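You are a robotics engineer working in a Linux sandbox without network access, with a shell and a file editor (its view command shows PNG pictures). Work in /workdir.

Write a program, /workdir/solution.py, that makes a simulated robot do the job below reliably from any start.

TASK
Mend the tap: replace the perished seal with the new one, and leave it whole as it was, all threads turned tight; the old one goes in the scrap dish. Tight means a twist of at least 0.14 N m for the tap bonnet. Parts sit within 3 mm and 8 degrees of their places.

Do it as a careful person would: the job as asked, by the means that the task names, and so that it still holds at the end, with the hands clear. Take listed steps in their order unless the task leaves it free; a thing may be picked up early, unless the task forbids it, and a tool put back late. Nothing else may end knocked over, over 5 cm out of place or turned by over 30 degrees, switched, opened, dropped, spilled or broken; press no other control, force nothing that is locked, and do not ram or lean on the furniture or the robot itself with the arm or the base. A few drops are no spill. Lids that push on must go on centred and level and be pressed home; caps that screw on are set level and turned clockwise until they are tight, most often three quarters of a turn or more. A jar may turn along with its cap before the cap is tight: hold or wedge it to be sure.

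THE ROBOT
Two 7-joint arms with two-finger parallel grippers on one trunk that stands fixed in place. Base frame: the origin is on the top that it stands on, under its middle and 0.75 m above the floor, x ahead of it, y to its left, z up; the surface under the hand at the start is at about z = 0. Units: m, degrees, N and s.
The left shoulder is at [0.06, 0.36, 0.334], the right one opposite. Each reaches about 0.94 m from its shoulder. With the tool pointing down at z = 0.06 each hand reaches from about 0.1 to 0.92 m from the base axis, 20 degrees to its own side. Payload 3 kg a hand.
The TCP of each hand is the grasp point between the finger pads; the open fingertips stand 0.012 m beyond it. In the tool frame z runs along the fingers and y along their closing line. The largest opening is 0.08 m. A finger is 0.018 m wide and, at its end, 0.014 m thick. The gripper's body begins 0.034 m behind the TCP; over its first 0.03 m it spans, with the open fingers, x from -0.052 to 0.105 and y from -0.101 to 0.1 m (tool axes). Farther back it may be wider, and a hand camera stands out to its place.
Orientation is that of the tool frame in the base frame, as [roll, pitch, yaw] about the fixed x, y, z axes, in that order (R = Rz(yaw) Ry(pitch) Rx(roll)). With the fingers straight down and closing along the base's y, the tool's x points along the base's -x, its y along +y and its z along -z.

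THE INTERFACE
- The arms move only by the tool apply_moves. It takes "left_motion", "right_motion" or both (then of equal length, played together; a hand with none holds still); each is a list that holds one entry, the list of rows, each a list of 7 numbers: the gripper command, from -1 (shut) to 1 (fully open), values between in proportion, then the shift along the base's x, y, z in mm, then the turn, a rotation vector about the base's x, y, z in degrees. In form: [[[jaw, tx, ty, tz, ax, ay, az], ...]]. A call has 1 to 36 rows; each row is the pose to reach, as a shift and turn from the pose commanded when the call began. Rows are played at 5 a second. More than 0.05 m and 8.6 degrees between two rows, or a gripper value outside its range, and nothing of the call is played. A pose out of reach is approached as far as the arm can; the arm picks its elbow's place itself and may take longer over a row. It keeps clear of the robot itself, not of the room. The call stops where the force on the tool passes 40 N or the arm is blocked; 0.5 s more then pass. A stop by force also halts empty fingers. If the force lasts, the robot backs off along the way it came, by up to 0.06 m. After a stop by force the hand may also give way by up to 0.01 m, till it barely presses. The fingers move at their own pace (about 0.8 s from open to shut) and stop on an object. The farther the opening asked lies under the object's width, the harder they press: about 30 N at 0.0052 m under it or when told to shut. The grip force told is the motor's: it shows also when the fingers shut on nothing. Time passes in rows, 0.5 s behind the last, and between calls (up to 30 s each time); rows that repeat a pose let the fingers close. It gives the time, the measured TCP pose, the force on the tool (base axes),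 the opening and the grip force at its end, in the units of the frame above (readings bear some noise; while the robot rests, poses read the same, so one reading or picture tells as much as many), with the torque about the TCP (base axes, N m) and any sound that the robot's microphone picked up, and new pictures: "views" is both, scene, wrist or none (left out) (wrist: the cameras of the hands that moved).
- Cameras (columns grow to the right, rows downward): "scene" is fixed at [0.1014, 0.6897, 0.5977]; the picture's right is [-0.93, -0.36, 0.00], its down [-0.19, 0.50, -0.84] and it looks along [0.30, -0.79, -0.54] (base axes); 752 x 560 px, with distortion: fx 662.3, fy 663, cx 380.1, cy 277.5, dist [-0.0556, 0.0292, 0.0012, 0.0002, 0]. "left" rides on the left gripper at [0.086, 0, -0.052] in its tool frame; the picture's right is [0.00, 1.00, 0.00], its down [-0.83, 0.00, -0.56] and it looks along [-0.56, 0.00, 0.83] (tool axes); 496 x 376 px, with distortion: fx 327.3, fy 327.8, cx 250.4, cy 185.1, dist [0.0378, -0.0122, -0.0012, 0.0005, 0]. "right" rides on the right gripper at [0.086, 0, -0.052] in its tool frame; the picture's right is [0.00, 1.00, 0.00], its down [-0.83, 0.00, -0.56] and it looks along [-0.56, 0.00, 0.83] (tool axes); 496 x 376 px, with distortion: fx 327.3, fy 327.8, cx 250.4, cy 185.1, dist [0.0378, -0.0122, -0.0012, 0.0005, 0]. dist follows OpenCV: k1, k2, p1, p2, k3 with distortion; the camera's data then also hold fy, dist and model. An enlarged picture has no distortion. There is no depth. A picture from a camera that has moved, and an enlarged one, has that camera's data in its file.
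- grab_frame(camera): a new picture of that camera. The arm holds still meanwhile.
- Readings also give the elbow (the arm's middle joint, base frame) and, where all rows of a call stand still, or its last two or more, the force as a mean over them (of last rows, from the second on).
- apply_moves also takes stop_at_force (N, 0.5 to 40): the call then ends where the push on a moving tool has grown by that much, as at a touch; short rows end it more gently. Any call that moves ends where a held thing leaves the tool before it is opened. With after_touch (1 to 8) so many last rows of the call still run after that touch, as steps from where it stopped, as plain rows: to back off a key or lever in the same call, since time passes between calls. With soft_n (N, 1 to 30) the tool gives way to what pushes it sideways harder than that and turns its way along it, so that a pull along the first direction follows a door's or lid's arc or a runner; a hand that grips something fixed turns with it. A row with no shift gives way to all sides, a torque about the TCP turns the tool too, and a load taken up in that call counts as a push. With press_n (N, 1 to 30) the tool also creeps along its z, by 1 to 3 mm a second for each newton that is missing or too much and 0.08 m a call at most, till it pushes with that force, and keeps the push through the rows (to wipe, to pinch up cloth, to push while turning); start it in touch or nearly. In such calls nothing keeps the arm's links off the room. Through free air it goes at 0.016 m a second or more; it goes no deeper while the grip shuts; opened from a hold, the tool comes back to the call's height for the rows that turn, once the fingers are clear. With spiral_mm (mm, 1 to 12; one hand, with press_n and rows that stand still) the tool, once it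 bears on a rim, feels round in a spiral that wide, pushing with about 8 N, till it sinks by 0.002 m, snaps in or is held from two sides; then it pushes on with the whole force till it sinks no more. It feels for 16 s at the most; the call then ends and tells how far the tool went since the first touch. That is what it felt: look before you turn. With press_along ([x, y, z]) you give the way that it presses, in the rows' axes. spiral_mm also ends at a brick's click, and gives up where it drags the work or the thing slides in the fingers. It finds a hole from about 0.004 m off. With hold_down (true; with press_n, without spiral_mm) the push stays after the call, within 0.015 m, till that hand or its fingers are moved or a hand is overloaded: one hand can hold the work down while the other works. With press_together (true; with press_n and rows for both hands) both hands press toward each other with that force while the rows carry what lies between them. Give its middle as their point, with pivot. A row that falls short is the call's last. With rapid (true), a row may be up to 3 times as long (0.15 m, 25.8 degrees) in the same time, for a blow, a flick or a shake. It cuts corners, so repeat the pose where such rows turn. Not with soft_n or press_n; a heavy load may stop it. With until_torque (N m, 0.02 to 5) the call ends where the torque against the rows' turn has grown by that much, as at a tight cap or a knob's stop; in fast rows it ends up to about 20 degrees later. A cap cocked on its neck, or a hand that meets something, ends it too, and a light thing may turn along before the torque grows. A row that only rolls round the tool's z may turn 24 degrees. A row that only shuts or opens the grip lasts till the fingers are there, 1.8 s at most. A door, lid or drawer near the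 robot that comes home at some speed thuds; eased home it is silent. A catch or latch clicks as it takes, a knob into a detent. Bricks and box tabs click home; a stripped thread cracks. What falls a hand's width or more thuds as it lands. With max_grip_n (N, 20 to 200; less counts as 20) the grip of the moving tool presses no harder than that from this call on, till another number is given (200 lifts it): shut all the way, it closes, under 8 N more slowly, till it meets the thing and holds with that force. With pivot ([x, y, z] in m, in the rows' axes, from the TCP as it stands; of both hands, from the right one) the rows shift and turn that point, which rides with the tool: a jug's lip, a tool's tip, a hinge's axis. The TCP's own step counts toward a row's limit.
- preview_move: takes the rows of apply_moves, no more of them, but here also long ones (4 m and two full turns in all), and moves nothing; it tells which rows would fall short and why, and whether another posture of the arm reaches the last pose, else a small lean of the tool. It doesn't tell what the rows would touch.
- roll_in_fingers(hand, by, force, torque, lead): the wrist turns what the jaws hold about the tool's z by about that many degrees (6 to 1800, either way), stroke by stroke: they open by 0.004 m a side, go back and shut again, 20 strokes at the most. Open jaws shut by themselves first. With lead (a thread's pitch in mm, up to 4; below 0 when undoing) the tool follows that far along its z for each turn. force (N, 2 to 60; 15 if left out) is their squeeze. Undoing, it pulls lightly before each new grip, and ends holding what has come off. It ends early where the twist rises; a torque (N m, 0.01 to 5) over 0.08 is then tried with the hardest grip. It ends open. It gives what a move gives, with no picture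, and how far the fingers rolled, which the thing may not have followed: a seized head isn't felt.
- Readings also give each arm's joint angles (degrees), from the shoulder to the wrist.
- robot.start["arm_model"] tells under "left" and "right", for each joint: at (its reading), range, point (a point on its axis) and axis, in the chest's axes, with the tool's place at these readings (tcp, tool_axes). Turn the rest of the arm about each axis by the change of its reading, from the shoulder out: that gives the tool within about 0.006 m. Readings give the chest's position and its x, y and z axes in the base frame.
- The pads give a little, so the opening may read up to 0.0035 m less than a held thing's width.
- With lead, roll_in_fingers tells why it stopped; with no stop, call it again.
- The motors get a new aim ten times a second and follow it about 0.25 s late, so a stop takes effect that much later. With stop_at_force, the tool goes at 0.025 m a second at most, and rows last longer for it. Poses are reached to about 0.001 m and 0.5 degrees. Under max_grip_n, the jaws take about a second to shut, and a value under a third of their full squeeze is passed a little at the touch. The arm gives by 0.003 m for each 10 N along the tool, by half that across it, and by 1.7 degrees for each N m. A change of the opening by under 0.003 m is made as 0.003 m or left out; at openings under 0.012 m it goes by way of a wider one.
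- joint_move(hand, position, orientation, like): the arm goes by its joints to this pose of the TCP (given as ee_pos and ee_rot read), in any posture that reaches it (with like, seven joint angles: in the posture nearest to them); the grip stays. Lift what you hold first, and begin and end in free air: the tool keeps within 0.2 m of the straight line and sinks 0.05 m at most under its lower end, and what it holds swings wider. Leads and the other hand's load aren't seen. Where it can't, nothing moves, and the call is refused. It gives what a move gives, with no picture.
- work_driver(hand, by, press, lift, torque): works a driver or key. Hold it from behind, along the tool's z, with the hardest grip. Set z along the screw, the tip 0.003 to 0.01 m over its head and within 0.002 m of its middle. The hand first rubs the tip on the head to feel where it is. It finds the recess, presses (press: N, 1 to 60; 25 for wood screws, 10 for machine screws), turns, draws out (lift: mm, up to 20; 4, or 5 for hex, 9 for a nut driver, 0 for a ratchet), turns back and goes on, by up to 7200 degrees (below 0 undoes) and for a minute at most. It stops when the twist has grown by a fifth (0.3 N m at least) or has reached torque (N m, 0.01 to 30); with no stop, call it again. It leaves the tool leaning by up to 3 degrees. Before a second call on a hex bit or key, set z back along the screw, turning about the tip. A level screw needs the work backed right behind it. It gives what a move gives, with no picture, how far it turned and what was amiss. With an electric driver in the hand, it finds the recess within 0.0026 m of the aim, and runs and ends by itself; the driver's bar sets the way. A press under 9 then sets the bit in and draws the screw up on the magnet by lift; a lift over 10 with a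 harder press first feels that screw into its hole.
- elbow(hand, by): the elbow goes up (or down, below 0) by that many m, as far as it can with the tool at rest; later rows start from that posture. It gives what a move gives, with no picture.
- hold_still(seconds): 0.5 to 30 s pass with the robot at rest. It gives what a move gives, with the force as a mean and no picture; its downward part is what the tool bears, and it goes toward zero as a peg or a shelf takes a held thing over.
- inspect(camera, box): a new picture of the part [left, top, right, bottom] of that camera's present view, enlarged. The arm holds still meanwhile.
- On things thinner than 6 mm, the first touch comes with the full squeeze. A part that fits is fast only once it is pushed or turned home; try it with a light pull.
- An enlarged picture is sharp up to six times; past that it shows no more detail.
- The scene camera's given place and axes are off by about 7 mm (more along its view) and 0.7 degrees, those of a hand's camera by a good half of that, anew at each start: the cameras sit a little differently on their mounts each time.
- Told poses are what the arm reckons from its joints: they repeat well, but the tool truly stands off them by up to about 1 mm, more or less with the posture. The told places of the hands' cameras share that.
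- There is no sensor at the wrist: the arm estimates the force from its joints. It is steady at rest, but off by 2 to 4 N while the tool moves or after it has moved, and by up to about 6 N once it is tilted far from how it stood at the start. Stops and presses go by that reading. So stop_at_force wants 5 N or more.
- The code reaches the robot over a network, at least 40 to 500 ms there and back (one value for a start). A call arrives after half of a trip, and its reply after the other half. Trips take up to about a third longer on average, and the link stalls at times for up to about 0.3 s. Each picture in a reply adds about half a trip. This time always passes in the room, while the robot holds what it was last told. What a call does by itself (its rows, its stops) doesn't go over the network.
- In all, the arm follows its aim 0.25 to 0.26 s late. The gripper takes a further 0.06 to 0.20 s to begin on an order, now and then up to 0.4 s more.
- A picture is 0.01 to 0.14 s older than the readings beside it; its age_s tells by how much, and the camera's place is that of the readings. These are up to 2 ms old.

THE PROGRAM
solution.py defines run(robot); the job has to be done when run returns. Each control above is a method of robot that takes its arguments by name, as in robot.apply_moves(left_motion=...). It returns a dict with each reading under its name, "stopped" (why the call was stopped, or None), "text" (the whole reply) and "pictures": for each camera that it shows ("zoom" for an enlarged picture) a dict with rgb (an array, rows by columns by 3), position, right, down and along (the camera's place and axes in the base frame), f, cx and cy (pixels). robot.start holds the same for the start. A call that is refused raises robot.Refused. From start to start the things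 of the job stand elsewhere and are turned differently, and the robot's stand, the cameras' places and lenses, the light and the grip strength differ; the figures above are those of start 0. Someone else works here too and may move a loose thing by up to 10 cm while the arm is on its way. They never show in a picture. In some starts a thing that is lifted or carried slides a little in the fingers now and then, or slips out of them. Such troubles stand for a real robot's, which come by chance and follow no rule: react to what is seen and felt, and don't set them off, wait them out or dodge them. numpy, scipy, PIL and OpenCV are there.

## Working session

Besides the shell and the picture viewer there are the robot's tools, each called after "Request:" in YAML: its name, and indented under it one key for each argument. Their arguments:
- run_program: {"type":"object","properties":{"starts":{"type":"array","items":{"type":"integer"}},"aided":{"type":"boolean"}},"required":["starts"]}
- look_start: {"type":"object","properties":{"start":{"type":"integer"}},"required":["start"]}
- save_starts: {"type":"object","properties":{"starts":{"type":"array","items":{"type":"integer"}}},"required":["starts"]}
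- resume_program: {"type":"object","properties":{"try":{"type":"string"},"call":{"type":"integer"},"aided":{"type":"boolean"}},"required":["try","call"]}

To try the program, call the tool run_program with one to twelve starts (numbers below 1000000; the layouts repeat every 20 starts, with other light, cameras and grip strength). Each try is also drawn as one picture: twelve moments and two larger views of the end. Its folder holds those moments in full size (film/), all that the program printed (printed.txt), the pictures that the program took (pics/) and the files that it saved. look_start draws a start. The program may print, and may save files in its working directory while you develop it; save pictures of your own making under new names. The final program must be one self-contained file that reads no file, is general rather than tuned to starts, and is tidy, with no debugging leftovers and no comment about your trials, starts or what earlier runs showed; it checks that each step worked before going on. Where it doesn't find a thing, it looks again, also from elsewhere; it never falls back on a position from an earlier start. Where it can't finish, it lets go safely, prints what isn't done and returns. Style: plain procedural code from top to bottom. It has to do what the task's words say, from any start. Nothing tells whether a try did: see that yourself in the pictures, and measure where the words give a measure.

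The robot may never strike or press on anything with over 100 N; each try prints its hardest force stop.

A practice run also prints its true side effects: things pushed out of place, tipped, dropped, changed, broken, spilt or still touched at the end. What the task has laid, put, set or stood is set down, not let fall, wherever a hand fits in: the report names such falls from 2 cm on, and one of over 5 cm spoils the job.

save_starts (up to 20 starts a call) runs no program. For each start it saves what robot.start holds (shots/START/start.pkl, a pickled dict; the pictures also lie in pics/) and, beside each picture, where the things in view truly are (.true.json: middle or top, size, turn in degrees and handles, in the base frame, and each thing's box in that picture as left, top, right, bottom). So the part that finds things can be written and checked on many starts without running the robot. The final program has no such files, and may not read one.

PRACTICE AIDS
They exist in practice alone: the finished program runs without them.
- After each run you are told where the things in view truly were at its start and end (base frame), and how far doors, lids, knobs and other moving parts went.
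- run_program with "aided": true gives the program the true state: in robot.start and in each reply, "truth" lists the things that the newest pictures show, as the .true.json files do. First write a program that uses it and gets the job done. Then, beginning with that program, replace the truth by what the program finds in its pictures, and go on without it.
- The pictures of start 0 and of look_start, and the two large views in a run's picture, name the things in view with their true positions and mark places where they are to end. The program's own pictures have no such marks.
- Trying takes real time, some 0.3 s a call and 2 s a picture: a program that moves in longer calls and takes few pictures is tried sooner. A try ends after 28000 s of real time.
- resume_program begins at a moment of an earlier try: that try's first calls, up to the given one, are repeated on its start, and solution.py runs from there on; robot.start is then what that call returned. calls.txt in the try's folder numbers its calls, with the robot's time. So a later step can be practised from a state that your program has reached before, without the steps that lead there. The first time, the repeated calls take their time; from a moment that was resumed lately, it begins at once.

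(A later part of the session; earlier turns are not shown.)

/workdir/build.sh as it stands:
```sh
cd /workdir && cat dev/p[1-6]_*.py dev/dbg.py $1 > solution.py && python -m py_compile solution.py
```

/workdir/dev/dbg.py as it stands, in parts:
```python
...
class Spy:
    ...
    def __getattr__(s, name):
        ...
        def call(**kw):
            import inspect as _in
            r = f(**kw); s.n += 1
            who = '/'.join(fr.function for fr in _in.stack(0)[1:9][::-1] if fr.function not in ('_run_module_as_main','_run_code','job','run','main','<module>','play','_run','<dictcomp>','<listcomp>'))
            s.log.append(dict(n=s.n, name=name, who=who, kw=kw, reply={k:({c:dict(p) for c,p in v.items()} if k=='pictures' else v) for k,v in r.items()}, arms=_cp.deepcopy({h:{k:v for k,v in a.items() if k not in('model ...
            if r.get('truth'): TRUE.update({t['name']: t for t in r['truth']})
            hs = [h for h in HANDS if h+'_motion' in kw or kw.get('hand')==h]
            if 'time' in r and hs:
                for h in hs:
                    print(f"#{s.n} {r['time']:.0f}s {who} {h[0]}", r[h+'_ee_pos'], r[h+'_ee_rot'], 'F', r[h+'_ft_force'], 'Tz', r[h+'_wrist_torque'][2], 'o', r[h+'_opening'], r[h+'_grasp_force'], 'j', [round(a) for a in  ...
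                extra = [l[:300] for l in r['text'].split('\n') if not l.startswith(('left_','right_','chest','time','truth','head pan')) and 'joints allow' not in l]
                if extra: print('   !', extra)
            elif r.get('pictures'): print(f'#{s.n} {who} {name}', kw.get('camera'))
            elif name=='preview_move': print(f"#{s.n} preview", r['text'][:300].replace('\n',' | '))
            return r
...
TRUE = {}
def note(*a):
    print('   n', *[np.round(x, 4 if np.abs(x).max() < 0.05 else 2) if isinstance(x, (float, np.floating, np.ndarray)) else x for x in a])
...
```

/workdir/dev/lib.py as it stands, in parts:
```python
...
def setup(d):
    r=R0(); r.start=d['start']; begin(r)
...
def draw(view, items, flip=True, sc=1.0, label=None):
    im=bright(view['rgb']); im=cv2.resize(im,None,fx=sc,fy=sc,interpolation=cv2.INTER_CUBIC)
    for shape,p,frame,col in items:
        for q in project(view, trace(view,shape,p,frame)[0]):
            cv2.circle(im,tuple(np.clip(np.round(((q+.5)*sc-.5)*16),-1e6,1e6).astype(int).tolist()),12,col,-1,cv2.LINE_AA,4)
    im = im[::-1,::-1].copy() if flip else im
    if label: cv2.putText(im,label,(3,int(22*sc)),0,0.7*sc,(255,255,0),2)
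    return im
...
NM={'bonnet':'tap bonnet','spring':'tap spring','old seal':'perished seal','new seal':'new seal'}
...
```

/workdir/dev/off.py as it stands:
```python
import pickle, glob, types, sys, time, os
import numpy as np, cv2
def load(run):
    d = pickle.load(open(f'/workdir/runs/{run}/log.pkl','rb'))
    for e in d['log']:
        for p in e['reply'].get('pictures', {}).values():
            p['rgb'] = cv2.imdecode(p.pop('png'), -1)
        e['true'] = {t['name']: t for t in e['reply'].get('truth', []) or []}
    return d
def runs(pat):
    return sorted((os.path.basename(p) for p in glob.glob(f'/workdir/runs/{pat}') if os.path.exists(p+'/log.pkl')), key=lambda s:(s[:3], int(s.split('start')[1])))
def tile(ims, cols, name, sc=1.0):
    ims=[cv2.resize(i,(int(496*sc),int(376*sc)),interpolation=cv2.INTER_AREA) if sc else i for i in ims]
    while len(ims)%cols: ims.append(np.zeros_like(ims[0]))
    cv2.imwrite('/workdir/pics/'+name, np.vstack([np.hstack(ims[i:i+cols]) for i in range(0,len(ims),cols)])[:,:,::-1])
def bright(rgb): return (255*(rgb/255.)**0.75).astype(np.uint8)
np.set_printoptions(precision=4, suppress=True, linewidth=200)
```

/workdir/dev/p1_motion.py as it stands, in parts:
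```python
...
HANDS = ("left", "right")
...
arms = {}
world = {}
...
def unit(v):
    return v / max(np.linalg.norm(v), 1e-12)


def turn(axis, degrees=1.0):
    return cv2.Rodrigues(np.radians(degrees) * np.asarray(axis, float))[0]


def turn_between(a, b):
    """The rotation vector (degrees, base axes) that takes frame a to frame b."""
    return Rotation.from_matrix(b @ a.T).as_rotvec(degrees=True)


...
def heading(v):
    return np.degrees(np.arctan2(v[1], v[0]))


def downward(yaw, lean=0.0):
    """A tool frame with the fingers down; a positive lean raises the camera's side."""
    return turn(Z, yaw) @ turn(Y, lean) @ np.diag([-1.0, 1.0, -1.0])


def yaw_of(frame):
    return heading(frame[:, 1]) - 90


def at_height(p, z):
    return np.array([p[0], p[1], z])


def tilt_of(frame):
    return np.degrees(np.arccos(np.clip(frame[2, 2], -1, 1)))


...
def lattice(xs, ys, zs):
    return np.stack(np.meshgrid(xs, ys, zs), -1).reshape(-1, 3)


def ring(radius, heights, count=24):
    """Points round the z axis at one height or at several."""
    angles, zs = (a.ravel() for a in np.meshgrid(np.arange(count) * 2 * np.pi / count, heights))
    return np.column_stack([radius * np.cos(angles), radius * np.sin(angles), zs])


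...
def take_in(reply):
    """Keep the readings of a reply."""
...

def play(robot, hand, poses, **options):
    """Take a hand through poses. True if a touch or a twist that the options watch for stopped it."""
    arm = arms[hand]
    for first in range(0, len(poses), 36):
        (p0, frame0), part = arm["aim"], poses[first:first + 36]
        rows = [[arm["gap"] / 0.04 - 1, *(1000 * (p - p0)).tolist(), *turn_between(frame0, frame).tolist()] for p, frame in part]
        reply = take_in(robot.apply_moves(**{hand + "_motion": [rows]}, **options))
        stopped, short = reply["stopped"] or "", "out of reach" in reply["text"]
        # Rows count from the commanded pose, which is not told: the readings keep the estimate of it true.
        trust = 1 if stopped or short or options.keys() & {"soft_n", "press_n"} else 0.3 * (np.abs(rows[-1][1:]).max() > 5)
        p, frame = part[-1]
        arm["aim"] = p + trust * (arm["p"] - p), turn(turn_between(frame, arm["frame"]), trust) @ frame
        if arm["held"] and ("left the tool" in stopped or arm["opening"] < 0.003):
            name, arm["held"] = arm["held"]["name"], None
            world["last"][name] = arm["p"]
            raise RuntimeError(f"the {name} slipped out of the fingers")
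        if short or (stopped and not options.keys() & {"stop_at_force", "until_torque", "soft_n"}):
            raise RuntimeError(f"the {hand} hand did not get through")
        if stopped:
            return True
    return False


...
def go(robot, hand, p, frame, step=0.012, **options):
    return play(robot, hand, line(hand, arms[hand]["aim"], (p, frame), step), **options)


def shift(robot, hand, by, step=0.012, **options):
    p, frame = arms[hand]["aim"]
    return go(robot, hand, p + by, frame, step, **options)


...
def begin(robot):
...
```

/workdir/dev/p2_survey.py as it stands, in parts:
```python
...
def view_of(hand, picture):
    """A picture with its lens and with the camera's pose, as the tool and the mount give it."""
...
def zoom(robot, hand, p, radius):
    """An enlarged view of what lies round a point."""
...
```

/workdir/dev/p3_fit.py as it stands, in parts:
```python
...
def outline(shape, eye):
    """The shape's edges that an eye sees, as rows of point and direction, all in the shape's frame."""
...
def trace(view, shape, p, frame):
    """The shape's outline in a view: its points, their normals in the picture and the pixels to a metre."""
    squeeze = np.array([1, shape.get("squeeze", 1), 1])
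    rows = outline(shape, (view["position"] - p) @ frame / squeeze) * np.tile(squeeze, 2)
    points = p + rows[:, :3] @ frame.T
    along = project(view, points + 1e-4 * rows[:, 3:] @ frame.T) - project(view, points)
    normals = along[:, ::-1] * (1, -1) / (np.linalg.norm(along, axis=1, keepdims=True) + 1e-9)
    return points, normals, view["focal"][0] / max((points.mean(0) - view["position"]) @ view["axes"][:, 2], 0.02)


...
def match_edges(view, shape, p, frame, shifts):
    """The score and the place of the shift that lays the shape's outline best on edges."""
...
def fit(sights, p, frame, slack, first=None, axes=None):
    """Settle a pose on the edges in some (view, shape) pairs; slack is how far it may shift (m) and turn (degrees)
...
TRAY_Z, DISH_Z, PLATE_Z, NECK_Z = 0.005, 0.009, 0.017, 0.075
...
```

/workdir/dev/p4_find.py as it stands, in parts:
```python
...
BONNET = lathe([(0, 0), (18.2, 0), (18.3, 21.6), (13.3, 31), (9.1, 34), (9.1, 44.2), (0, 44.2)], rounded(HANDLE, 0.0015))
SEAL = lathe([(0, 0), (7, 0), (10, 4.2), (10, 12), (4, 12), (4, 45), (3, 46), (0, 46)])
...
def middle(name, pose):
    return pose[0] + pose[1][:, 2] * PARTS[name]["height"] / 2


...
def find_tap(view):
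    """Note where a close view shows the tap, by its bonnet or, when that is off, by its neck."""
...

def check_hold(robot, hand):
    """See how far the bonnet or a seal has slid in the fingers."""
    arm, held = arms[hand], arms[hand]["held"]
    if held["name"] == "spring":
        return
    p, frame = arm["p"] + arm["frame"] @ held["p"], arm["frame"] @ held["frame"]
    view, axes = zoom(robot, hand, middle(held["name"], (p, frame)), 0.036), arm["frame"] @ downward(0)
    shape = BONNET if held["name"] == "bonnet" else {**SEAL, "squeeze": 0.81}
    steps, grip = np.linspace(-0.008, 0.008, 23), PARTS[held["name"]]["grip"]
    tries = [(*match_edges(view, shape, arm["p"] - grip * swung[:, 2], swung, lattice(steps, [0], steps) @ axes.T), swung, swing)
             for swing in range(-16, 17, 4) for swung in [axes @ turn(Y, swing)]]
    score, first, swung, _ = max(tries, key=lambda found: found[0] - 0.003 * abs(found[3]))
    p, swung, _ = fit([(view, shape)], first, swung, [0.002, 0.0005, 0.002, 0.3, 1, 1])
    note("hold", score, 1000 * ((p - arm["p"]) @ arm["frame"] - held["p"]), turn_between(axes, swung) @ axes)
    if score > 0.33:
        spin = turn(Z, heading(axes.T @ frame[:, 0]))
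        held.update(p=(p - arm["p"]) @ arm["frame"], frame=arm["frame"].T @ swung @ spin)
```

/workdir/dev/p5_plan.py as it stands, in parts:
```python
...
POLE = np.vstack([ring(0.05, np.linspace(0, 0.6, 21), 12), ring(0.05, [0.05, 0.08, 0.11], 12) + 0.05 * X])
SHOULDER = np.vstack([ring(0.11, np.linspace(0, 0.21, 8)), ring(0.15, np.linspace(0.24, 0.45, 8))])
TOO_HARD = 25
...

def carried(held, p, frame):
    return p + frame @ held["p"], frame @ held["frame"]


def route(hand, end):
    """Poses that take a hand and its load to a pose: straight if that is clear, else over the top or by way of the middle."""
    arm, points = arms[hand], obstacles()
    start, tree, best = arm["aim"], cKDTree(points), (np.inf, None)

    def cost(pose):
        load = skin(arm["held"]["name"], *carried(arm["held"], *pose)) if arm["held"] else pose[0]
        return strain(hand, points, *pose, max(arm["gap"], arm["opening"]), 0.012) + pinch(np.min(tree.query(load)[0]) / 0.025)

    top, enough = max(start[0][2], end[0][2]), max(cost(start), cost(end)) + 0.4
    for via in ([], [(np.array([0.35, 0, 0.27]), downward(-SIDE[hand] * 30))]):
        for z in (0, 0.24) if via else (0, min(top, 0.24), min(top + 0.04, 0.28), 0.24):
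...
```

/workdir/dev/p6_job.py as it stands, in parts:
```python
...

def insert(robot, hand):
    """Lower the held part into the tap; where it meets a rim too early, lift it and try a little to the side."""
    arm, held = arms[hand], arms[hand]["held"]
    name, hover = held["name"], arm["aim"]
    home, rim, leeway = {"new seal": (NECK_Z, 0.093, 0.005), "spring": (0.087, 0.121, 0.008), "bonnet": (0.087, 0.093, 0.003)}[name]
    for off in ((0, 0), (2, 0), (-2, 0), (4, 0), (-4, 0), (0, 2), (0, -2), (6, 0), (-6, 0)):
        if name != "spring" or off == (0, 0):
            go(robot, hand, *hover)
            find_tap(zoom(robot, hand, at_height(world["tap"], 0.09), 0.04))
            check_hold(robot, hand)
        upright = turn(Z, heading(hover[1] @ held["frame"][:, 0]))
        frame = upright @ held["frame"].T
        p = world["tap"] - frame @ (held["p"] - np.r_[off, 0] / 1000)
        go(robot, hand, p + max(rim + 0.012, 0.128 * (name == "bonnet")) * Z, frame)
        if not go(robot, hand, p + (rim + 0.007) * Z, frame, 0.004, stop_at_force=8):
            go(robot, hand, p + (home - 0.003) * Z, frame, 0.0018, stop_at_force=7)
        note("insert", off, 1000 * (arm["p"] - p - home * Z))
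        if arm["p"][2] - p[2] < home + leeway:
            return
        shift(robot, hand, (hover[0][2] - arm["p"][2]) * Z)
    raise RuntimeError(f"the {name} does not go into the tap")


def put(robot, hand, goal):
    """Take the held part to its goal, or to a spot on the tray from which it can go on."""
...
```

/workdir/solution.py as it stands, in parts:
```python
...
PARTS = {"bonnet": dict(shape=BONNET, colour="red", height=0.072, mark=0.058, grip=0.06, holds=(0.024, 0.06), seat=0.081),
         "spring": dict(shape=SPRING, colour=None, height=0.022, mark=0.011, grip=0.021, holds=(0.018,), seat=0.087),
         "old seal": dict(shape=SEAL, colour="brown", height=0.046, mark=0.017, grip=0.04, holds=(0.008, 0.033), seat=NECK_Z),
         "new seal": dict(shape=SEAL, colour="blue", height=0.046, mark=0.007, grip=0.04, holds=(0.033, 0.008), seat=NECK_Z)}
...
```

View /workdir/runs/013_start2/film.png

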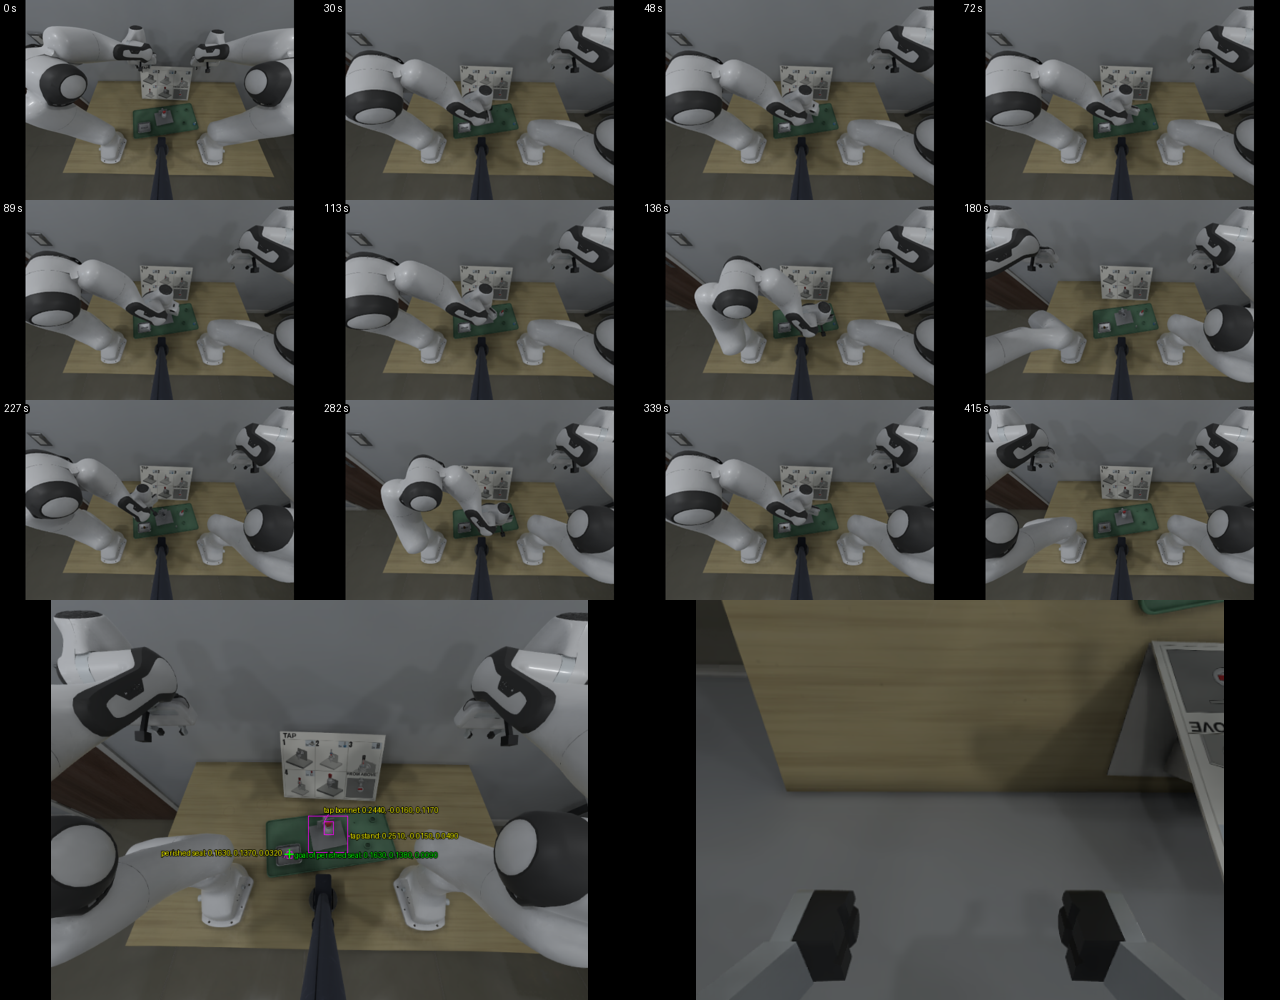

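```bash
cd /workdir && sed -i "s/'truth','head pan'))/'truth','head pan','stops so far'))/; s/ and 'joints allow' not in l\]/ and 'joints allow' not in l and 'changed by as much' not in l]/" dev/dbg.py && sed -i "s/'j', \[round(a) for a in r\[h+'_joint angles'\]\])/'j', [round(a) for a in r[h+'_joint angles']], 'STOP' if r['stopped'] else '')/" dev/dbg.py; grep -B4 -A3 "passed its l" runs/013_start2/trace.txt | cut -c1-420; grep -m1 -o "the commanded pose now.*" runs/013_start0/trace.txt; cd dev; export OMP_NUM_THREADS=1 OPENBLAS_NUM_THREADS=1; cat >> lib.py <<'E'
def restore(d,e):
    setup(d); world.update(e['world'])
    for h in HANDS: arms[h].update(e['arms'][h])
    h=e['kw']['camera']; P=e['reply']['pictures']
    return view_of(h,P['zoom'] if 'zoom' in P else P[h])
E
cat > t16.py <<'E'
from lib import *
ims=[]
for r in runs(sys.argv[1]):
    d=load(r)
    for i,e in enumerate(d['log']):
        if 'check_hold' in e['who']:
            v=restore(d,e); h=v['hand']; a=arms[h]; held=a['held']; new=d['log'][i+1]['arms'][h]['held']; T=e['true'].get(NM[held['name']])
            if not T: continue
            t=1000*(np.array(T['centre'])-a['p'])@a['frame']
            print(r,e['n'],held['name'],'true',t.round(1),T['tilt'],'before',(1000*middle(held['name'],(held['p'],held['frame']))).round(1),'after',(1000*middle(held['name'],(new['p'],new['frame']))).round(1),round(180-tilt_of(new['frame']),1),a['opening'])
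            if held['name']!='bonnet' and len(ims)<8: ims.append(draw(v,[({**SEAL,'squeeze':.81},*carried(new,a['p'],a['frame']),(255,0,0))],label=f"{r} {e['n']}"))
tile(ims,4,'a.png',0)
E
python t16.py '013*'
```

```text
   n plan right ('straight', 0) 0.44 0.38 dish
#73 151s bring/pick/travel r [0.2422, -0.0163, 0.1601] [180.0, -0.1, -179.8] F [0.8, 0.1, -0.3] Tz 0.04 o 0.0239 0.0 j [15, -12, 50, 158, 18, 32, 49]
#74 154s bring/pick/go r [0.244, -0.016, 0.1149] [180.0, -0.1, -179.9] F [0.2, 0.2, -0.7] Tz 0.2 o 0.0239 0.2 j [8, 1, 53, 158, -2, 22, 63]
#75 156s bring/pick/jaws r [0.2438, -0.0157, 0.1154] [180.0, -0.1, -179.8] F [-0.6, 0.4, 1.7] Tz 0.1 o 0.0059 30.9 j [8, 1, 53, 158, -1, 22, 63]
   ! ['stops so far: 1, the hardest at 40 N', 'stopped in row 1 (right hand): the force on the tool passed its limit at 40 N (the readings are from after the stop); the commanded pose is now the measured one']
#76 158s bring/pick/shift/go r [0.2439, -0.016, 0.1752] [180.0, -0.1, -179.9] F [0.1, 0.9, -0.4] Tz -0.08 o 0.0059 30.9 j [16, -15, 49, 157, 20, 35, 47]
   ! ['stops so far: 1, the hardest at 40 N']
#77 161s bring/put/travel r [0.1633, 0.137, 0.0942] [-179.9, 0.0, -165.1] F [0.3, -0.1, -0.7] Tz 0.0 o 0.0059 31.0 j [31, 26, 44, 134, -35, 32, 88]
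the commanded pose now lies on the row's line, as far along as the tool got"]
013_start0 95 new seal true [ 0.3 -0.4 17.8] 0 before [ 0. -0. 17.] after [ 1.5  0.1 15.7] 0.3 0.0059
013_start0 102 new seal true [-0.6 -0.1 17.1] 0 before [ 1.5  0.1 15.7] after [ 3.1  0.1 13.8] 0.7 0.0059
013_start0 109 new seal true [ 0.2 -0.1 17.6] 0 before [ 3.1  0.1 13.8] after [ 2.1  0.  14.3] 3.6 0.0059
013_start0 116 new seal true [-0.4  0.2 17.8] 0 before [ 2.1  0.  14.3] after [ 3.   0.1 14. ] 0.7 0.0059
013_start0 149 bonnet true [-0.3 -0.4 23. ] 0 before [-0.  0. 24.] after [ 0.1  0.  22.6] 0.2 0.0086
013_start2 112 new seal true [ 0.9 -0.1 17.9] 0 before [-0. -0. 17.] after [ 0.7  0.2 16.7] 0.5 0.0057
013_start2 146 bonnet true [ 0.7 -0.5 23.8] 0 before [ 0. -0. 24.] after [ 0.6  0.2 22.6] 0.3 0.0086
013_start3 94 new seal true [ 0.3 -0.1 17.9] 0 before [ 0.  0. 17.] after [ 2.5  0.1 14.7] 3.8 0.006
013_start3 101 new seal true [ 0.4 -0.5 18.2] 0 before [ 2.5  0.1 14.7] after [ 4.4  0.1 13.1] 0.1 0.006
013_start3 108 new seal true [ 1.1 -0.2 18. ] 0 before [ 4.4  0.1 13.1] after [ 2.8  0.1 14.2] 4.1 0.006
013_start3 115 new seal true [ 0.5 -0.3 18. ] 1 before [ 2.8  0.1 14.2] after [ 2.5  0.  14.6] 3.9 0.006
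013_start3 149 bonnet true [-0.5  0.2 24.8] 0 before [-0.  0. 24.] after [-0.3 -0.  23.7] 0.2 0.0085
013_start4 95 new seal true [-0.6 -0.2 17. ] 1 before [ 0.  0. 17.] after [ 0.5 -0.  16. ] 0.4 0.0059
013_start4 128 bonnet true [-0.4 -0.3 24. ] 0 before [-0. -0. 24.] after [ 0.1 -0.  23. ] 0.3 0.0086
```

View /workdir/pics/a.png

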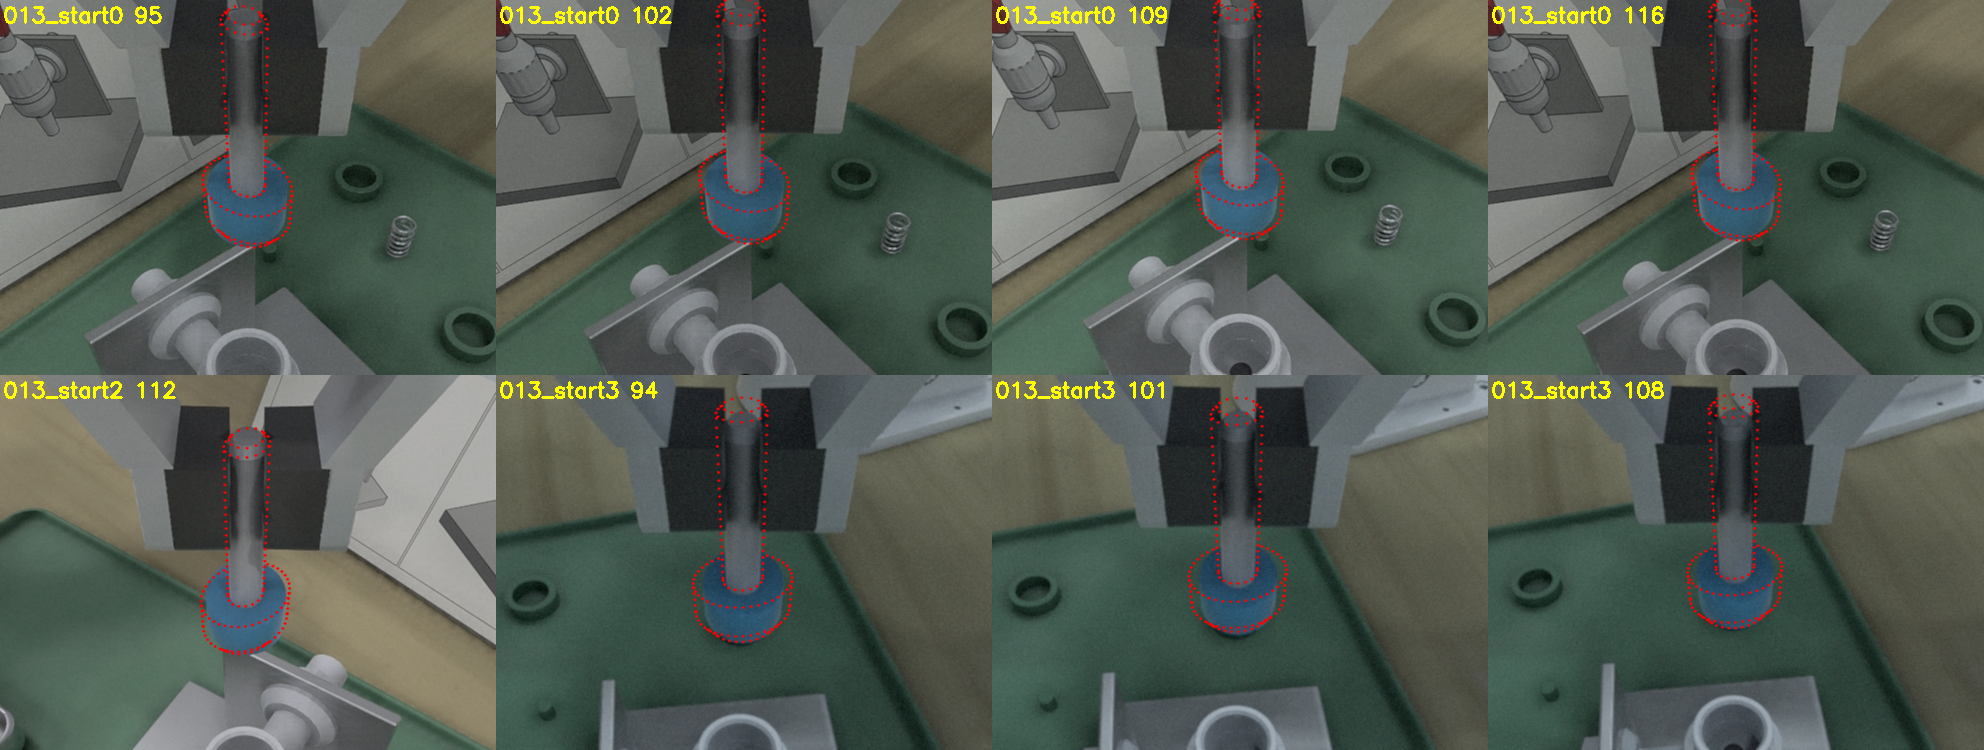

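```bash
cd /workdir && grep -h "   H held" runs/00[6-9]_*/trace.txt runs/010*/trace.txt | python -c "
import sys,re,numpy as np
nom={'bonnet':23,'spring':10,'old seal':17,'new seal':17}
for l in sys.stdin:
    m=re.match(r'\s+H held (.*) \[(.*)\] tilt (.*)',l); v=np.array(m[2].split(),float); v[2]-=nom[m[1]]
    if abs(v).max()>1.5 or float(m[3])>1: print(m[1],v.round(1),m[3])
"; grep -n "put/insert/zoom" runs/013_start4/trace.txt | cut -c1-60; grep -B1 "put/insert/zoom" runs/013_start4/trace.txt | grep travel | cut -c1-150
cd dev && python - <<'E'
s=open('p1_motion.py').read()
a=s.index('        # Rows count'); b=s.index('        if arm["held"] and ("left the tool"')
s=s[:a]+'''        track(arm, *part[-1], "row's line" in stopped, stopped or short)
'''+s[b:]
s=s.replace('''def play(robot, hand''','''def track(arm, p, frame, touched, stopped):
    """Rows count from the commanded pose, which is not told: follow it from the last row and from the readings."""
    if touched:
        start, way = arm["aim"][0], unit(p - arm["aim"][0])
        p = start + way * (way @ (arm["p"] - start))
    elif stopped:
        p, frame = arm["p"], arm["frame"]
    elif arm["gap"] or arm["held"]:
        off, twist = arm["p"] - p, turn_between(frame, arm["frame"])
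        p = p + off - unit(off) * min(0.75 * np.linalg.norm(off), 0.0006)
        frame = turn(twist - unit(twist) * min(0.75 * np.linalg.norm(twist), 0.5)) @ frame
    arm["aim"] = p, frame


def play(robot, hand''')
open('p1_motion.py','w').write(s)
s=open('p5_plan.py').read()
s=s.replace("ring(0.15, np.linspace(0.24, 0.45, 8))])","*(ring(0.09, np.linspace(0.24, 0.42, 7), 16) + y * Y for y in (-0.045, 0.045))])")
open('p5_plan.py','w').write(s)
E
cat > e10.py <<'E'

def run(robot):
    begin(robot)
    hand = min(HANDS, key=lambda h: arms[h]["p"][2]); arm = arms[hand]
    name = "new seal" if arm["opening"] < 0.0075 else "bonnet" if arm["opening"] < 0.011 else "spring"
    key = {"new seal": "new seal", "bonnet": "tap bonnet", "spring": "tap spring"}[name]
    arm["gap"] = 0; arm["held"] = {"name": name}
    home, rim = {"new seal": (0.075, 0.093), "spring": (0.087, 0.121), "bonnet": (0.087, 0.093)}[name]
    hover = arm["aim"]; frame = downward(yaw_of(hover[1])); g = PARTS[name]["grip"]
    for off in ((1.5, 0), (0, -1.5), (-3, 0), (2.5, 2.5), (-1.2, 1.2), (4.5, 0)):
        robot.grab_frame(camera=hand); T = TRUE[key]
        c = (np.array(T["centre"]) - arm["p"]) @ arm["frame"]
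        p = at_height(hover[0], g) + frame @ (np.r_[off, 0] / 1000)
        go(robot, hand, p + max(rim + 0.012, 0.128 * (name == "bonnet")) * Z, frame)
        if not go(robot, hand, p + (rim + 0.007) * Z, frame, 0.004, stop_at_force=8):
            go(robot, hand, p + (home - 0.003) * Z, frame, 0.0018, stop_at_force=7)
        z0 = 1000 * (arm["p"][2] - g - home); F = arm["force"] @ frame; t0 = robot.log[-1]["reply"]["time"]
        if z0 > 3:
            r = take_in(robot.apply_moves(**{hand + "_motion": [[[-1, 0, 0, 0, 0, 0, 0]] * 3]}, press_n=8, spiral_mm=5))
            arm["aim"] = arm["p"], arm["frame"]
        print(name, off, "held", (1000 * c).round(1), T["tilt"], "touch", round(z0, 1), F.round(0), "->", (1000 * (arm["p"] - at_height(hover[0], g + home)) @ frame).round(1), round(robot.log[-1]["reply"]["time"] - t0), "s")
        shift(robot, hand, (hover[0][2] - arm["p"][2]) * Z)
E
cat p[1-4]_*.py e10.py dbg.py > ../solution.py
```

```text
new seal [ -1.8  -0.5 351.7] 0
new seal [-91.4 233.2 129.7] 0
spring [-0.9  0.6 -1.6] 0
bonnet [-2.1  0.8 -0.1] 0
spring [-0.4  0.2  2.2] 1
126:#94 bring/put/insert/zoom inspect left
152:#111 bring/put/insert/zoom inspect left
176:#127 bring/put/insert/zoom inspect left
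```

Request:
resume_program:
  try: "013_start4"
  call: 93
  aided: true

```text
start 4: the program ran to its end; ended at 266 s after 35 calls; force stops 0; side effects: tap seal is still touched; picture: runs/014_start4/film.png
truly, at the start (base frame, m): tap stand middle [0.379, -0.061, 0.049], turned -75.0 degrees; new seal middle [0.204, -0.172, 0.023], turned 28.0 degrees; tap bonnet middle [0.372, -0.063, 0.117], turned -75.0 degrees; tap scrap top [0.31, 0.126, 0.009], turned -88.0 degrees; tap leaflet middle [0.617, -0.231, 0.133], turned -88.0 degrees; scrap dish middle [0.31, 0.126, 0.016], turned -88.0 degrees; tap kit tray middle [0.361, -0.042, 0.007], turned -88.0 degrees
truly, at the end (base frame, m): tap stand middle [0.38, -0.061, 0.049], turned -75.0 degrees; new seal middle [0.372, -0.062, 0.178], turned 27.0 degrees; tap bonnet middle [0.368, -0.249, 0.041], turned -45.0 degrees; perished seal middle [0.308, 0.126, 0.032], turned -75.0 degrees; tap scrap top [0.31, 0.126, 0.009], turned -88.0 degrees; tap kit tray middle [0.361, -0.042, 0.007], turned -88.0 degrees; scrap dish middle [0.31, 0.126, 0.016], turned -88.0 degrees; tap leaflet middle [0.617, -0.231, 0.133], turned -88.0 degrees
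new seal (1.5, 0) held [-0.5 -0.3 17. ] 1 touch -0.2 [ 0. -0. -1.] -> [0.9 0.5 0.2] 0 s
new seal (0, -1.5) held [-0.2 -0.9 16.5] 1 touch 13.2 [-1.  1. -1.] -> [ 1.3 -0.1  0.2] 3 s
new seal (-3, 0) held [-0.2 -0.  16.9] 0 touch 16.3 [-1. -1. -1.] -> [ 1.5 -0.   0.1] 6 s
new seal (2.5, 2.5) held [ 0.4 -0.4 17. ] 0 touch 13.4 [-2. -1. -2.] -> [ 1.9  2.  -0. ] 4 s
new seal (-1.2, 1.2) held [-0.3 -0.7 16.1] 1 touch 14.8 [-1.  0. -2.] -> [0.6 0.4 0.3] 4 s
new seal (4.5, 0) held [-0.2 -0.7 17. ] 0 touch 14.6 [-1. -1. -0.] -> [ 1.8 -0.   0.3] 4 s
real s 129 cpu 1
```

Request:
resume_program:
  try: "013_start4"
  call: 110
  aided: true

```text
start 4: the program ran to its end; ended at 349 s after 34 calls; force stops 0; side effects: tap spring is still touched; picture: runs/015_start4/film.png
truly, at the start (base frame, m): tap stand middle [0.379, -0.061, 0.049], turned -75.0 degrees; new seal middle [0.204, -0.172, 0.023], turned 28.0 degrees; tap bonnet middle [0.372, -0.063, 0.117], turned -75.0 degrees; tap scrap top [0.31, 0.126, 0.009], turned -88.0 degrees; tap leaflet middle [0.617, -0.231, 0.133], turned -88.0 degrees; scrap dish middle [0.31, 0.126, 0.016], turned -88.0 degrees; tap kit tray middle [0.361, -0.042, 0.007], turned -88.0 degrees
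truly, at the end (base frame, m): tap stand middle [0.379, -0.061, 0.049], turned -75.0 degrees; new seal middle [0.37, -0.062, 0.099], turned 60.0 degrees; tap spring middle [0.365, -0.062, 0.18], turned -90.0 degrees; tap bonnet middle [0.367, -0.249, 0.041], turned -45.0 degrees; perished seal middle [0.308, 0.126, 0.032], turned -75.0 degrees; tap scrap top [0.31, 0.126, 0.009], turned -88.0 degrees; tap kit tray middle [0.361, -0.042, 0.007], turned -88.0 degrees; scrap dish middle [0.31, 0.126, 0.016], turned -88.0 degrees; tap leaflet middle [0.617, -0.231, 0.133], turned -88.0 degrees
spring (1.5, 0) held [ 0.  -0.7 10. ] 0 touch 0.3 [ 0. -1. -1.] -> [ 0.8 -0.4 -0.3] 0 s
spring (0, -1.5) held [-0.1  0.   9.8] 0 touch 29.4 [ 0. -0.  1.] -> [ 1.2 -3.   1.9] 19 s
spring (-3, 0) held [-0.8  0.1  8. ] 6 touch 30.5 [-0. -1. -4.] -> [ -0.9  -5.9 -29.1] 17 s
spring (2.5, 2.5) held [-0.7 -0.4  8.9] 6 touch -1.3 [-0. -1. -3.] -> [2.1 2.1 1.3] 0 s
spring (-1.2, 1.2) held [-0.3 -0.7  8.1] 6 touch 10.8 [ 1. -2.  0.] -> [3.2 0.4 2. ] 10 s
spring (4.5, 0) held [-0.8 -0.4  7.8] 3 touch 29.5 [ 1. -1. -3.] -> [  6.4  -4.5 -15. ] 18 s
real s 268 cpu 1
```

Request:
resume_program:
  try: "013_start4"
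  call: 126
  aided: true

```text
start 4: the program ran to its end; ended at 347 s after 33 calls; force stops 0; side effects: tap bonnet is still touched; picture: runs/016_start4/film.png
truly, at the start (base frame, m): tap stand middle [0.379, -0.061, 0.049], turned -75.0 degrees; new seal middle [0.204, -0.172, 0.023], turned 28.0 degrees; tap bonnet middle [0.372, -0.063, 0.117], turned -75.0 degrees; tap scrap top [0.31, 0.126, 0.009], turned -88.0 degrees; tap leaflet middle [0.617, -0.231, 0.133], turned -88.0 degrees; scrap dish middle [0.31, 0.126, 0.016], turned -88.0 degrees; tap kit tray middle [0.361, -0.042, 0.007], turned -88.0 degrees
truly, at the end (base frame, m): tap stand middle [0.372, -0.056, 0.049], turned -77.0 degrees; new seal middle [0.365, -0.059, 0.098], turned 37.0 degrees; tap spring middle [0.367, -0.059, 0.098], turned -86.0 degrees; tap bonnet middle [0.366, -0.058, 0.197], turned -74.0 degrees; tap kit tray middle [0.362, -0.042, 0.007], turned -88.0 degrees; scrap dish middle [0.31, 0.126, 0.016], turned -88.0 degrees; tap leaflet middle [0.617, -0.231, 0.133], turned -88.0 degrees
bonnet (1.5, 0) held [-0.5 -0.5 24.1] 0 touch -0.4 [-1. -1. -2.] -> [ 0.9 -0.3  0.4] 0 s
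bonnet (0, -1.5) held [-0.3 -0.8 23.5] 0 touch 5.7 [-0. -1. -2.] -> [ 3.1 -2.8  0.4] 5 s
bonnet (-3, 0) held [-0.2 -0.9 24.1] 0 touch 21.2 [ 1. -1. -3.] -> [-1.8 -3.  -7.6] 7 s
bonnet (2.5, 2.5) held [ 0.3  0.  23.8] 2 touch 12.8 [0. 1. 0.] -> [ 5.1 -4.3  0.8] 14 s
bonnet (-1.2, 1.2) held [ 0.2 -0.6 23.4] 1 touch 31.3 [-1. -1. -2.] -> [ -1.    2.4 -20.5] 4 s
bonnet (4.5, 0) held [-0.1 -0.6 23.8] 1 touch 7.9 [-1. -2. -1.] -> [ 7.1 -4.3 -1.2] 14 s
real s 203 cpu 1
```

```bash
cd /workdir && grep -h '!' runs/014_start4/trace.txt | head -2 | cut -c1-400; cd dev && python - <<'E'
s=open('p3_fit.py').read()
s=s.replace('''    squeeze = np.array([1, shape.get("squeeze", 1), 1])
    rows = outline(shape, (view["position"] - p) @ frame / squeeze) * np.tile(squeeze, 2)
''','''    rows = outline(shape, (view["position"] - p) @ frame)
''')
open('p3_fit.py','w').write(s)
s=open('p4_find.py').read()
s=s[:s.index('def check_hold')]+'''def carried(held, p, frame):
    return p + frame @ held["p"], frame @ held["frame"]


def check_hold(robot, hand):
    """See how far the bonnet has slid in the fingers."""
    arm = arms[hand]
    p, frame = carried(arm["held"], arm["p"], arm["frame"])
    view, steps = zoom(robot, hand, middle("bonnet", (p, frame)), 0.036), np.linspace(-0.008, 0.008, 23)
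    score, first = match_edges(view, BONNET, p, frame, lattice(steps, [0], steps) @ arm["frame"].T)
    seen = fit([(view, BONNET)], first, frame, [0.002, 0.0005, 0.002, 0.01, 0.01, 1])[0]
    note("hold", score, 1000 * (seen - p) @ arm["frame"])
    if score > 0.33:
        arm["held"]["p"] = (seen - arm["p"]) @ arm["frame"]
'''
open('p4_find.py','w').write(s)
s=open('p5_plan.py').read()
s=s.replace('''def carried(held, p, frame):
    return p + frame @ held["p"], frame @ held["frame"]


''','')
open('p5_plan.py','w').write(s)
s=open('p6_job.py').read()
a=s.index('def insert'); b=s.index('def put')
s=s[:a]+'''def insert(robot, hand):
    """Lower the held part into the tap; where it meets a rim too early, feel for the way in or try a little to the side."""
    arm, held = arms[hand], arms[hand]["held"]
    name = held["name"]
    clear, home, leeway = {"new seal": (0.101, NECK_Z, 0.005), "spring": (0.128, 0.087, 0.0045), "bonnet": (0.128, 0.087, 0.0035)}[name]
    find_tap(zoom(robot, hand, at_height(world["tap"], 0.09), 0.04))
    for x, y in ((0, 0), (1.5, 0), (-1.5, 0), (0, 1.2), (0, -1.2), (3, 0), (-3, 0), (2, 1), (-2, -1), (2, -1), (-2, 1), (4.5, 0), (-4.5, 0)):
        if name == "bonnet":
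            check_hold(robot, hand)
        frame = turn(Z, heading(arm["aim"][1] @ held["frame"][:, 0])) @ held["frame"].T
        p = world["tap"] + frame @ (np.array([x, y, 0]) / 1000 - held["p"])
        go(robot, hand, p + clear * Z, frame, 0.008)
        go(robot, hand, p + (home - 0.004) * Z, frame, 0.0016, stop_at_force=6)
        note("insert", x, y, 1000 * (arm["p"] - p - home * Z))
        if name == "new seal" and arm["p"][2] - p[2] > home + leeway:
            play(robot, hand, [arm["aim"]] * 3, press_n=8, spiral_mm=4)
            note("spiral", 1000 * (arm["p"] - p - home * Z))
        if arm["p"][2] - p[2] < home + leeway:
            return
        shift(robot, hand, (p[2] + clear + 0.005 - arm["p"][2]) * Z, 0.008)
    raise RuntimeError(f"the {name} does not go into the tap")


'''+s[b:]
open('p6_job.py','w').write(s)
s=open('p1_motion.py').read()
s=s.replace('''"row's line" in stopped, stopped or short)''','''"row's line" in reply["text"], stopped or short or "spiral_mm" in options)''')
s=s.replace('''{"stop_at_force", "until_torque", "soft_n"}''','''{"stop_at_force", "until_torque", "soft_n", "spiral_mm"}''')
open('p1_motion.py','w').write(s)
E
sh ../build.sh
```

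```text
   ! ['the left tool went since the first touch: [0.0009, 0.0008, -0.0131]', 'stopped in row 3 (left hand): it sank and bears again, or is held from two sides; the commanded pose is now the measured one']
   ! ['the left tool went since the first touch: [0.0012, 0.0036, -0.0163]', 'stopped in row 3 (left hand): it sank and bears again, or is held from two sides; the commanded pose is now the measured one']
```

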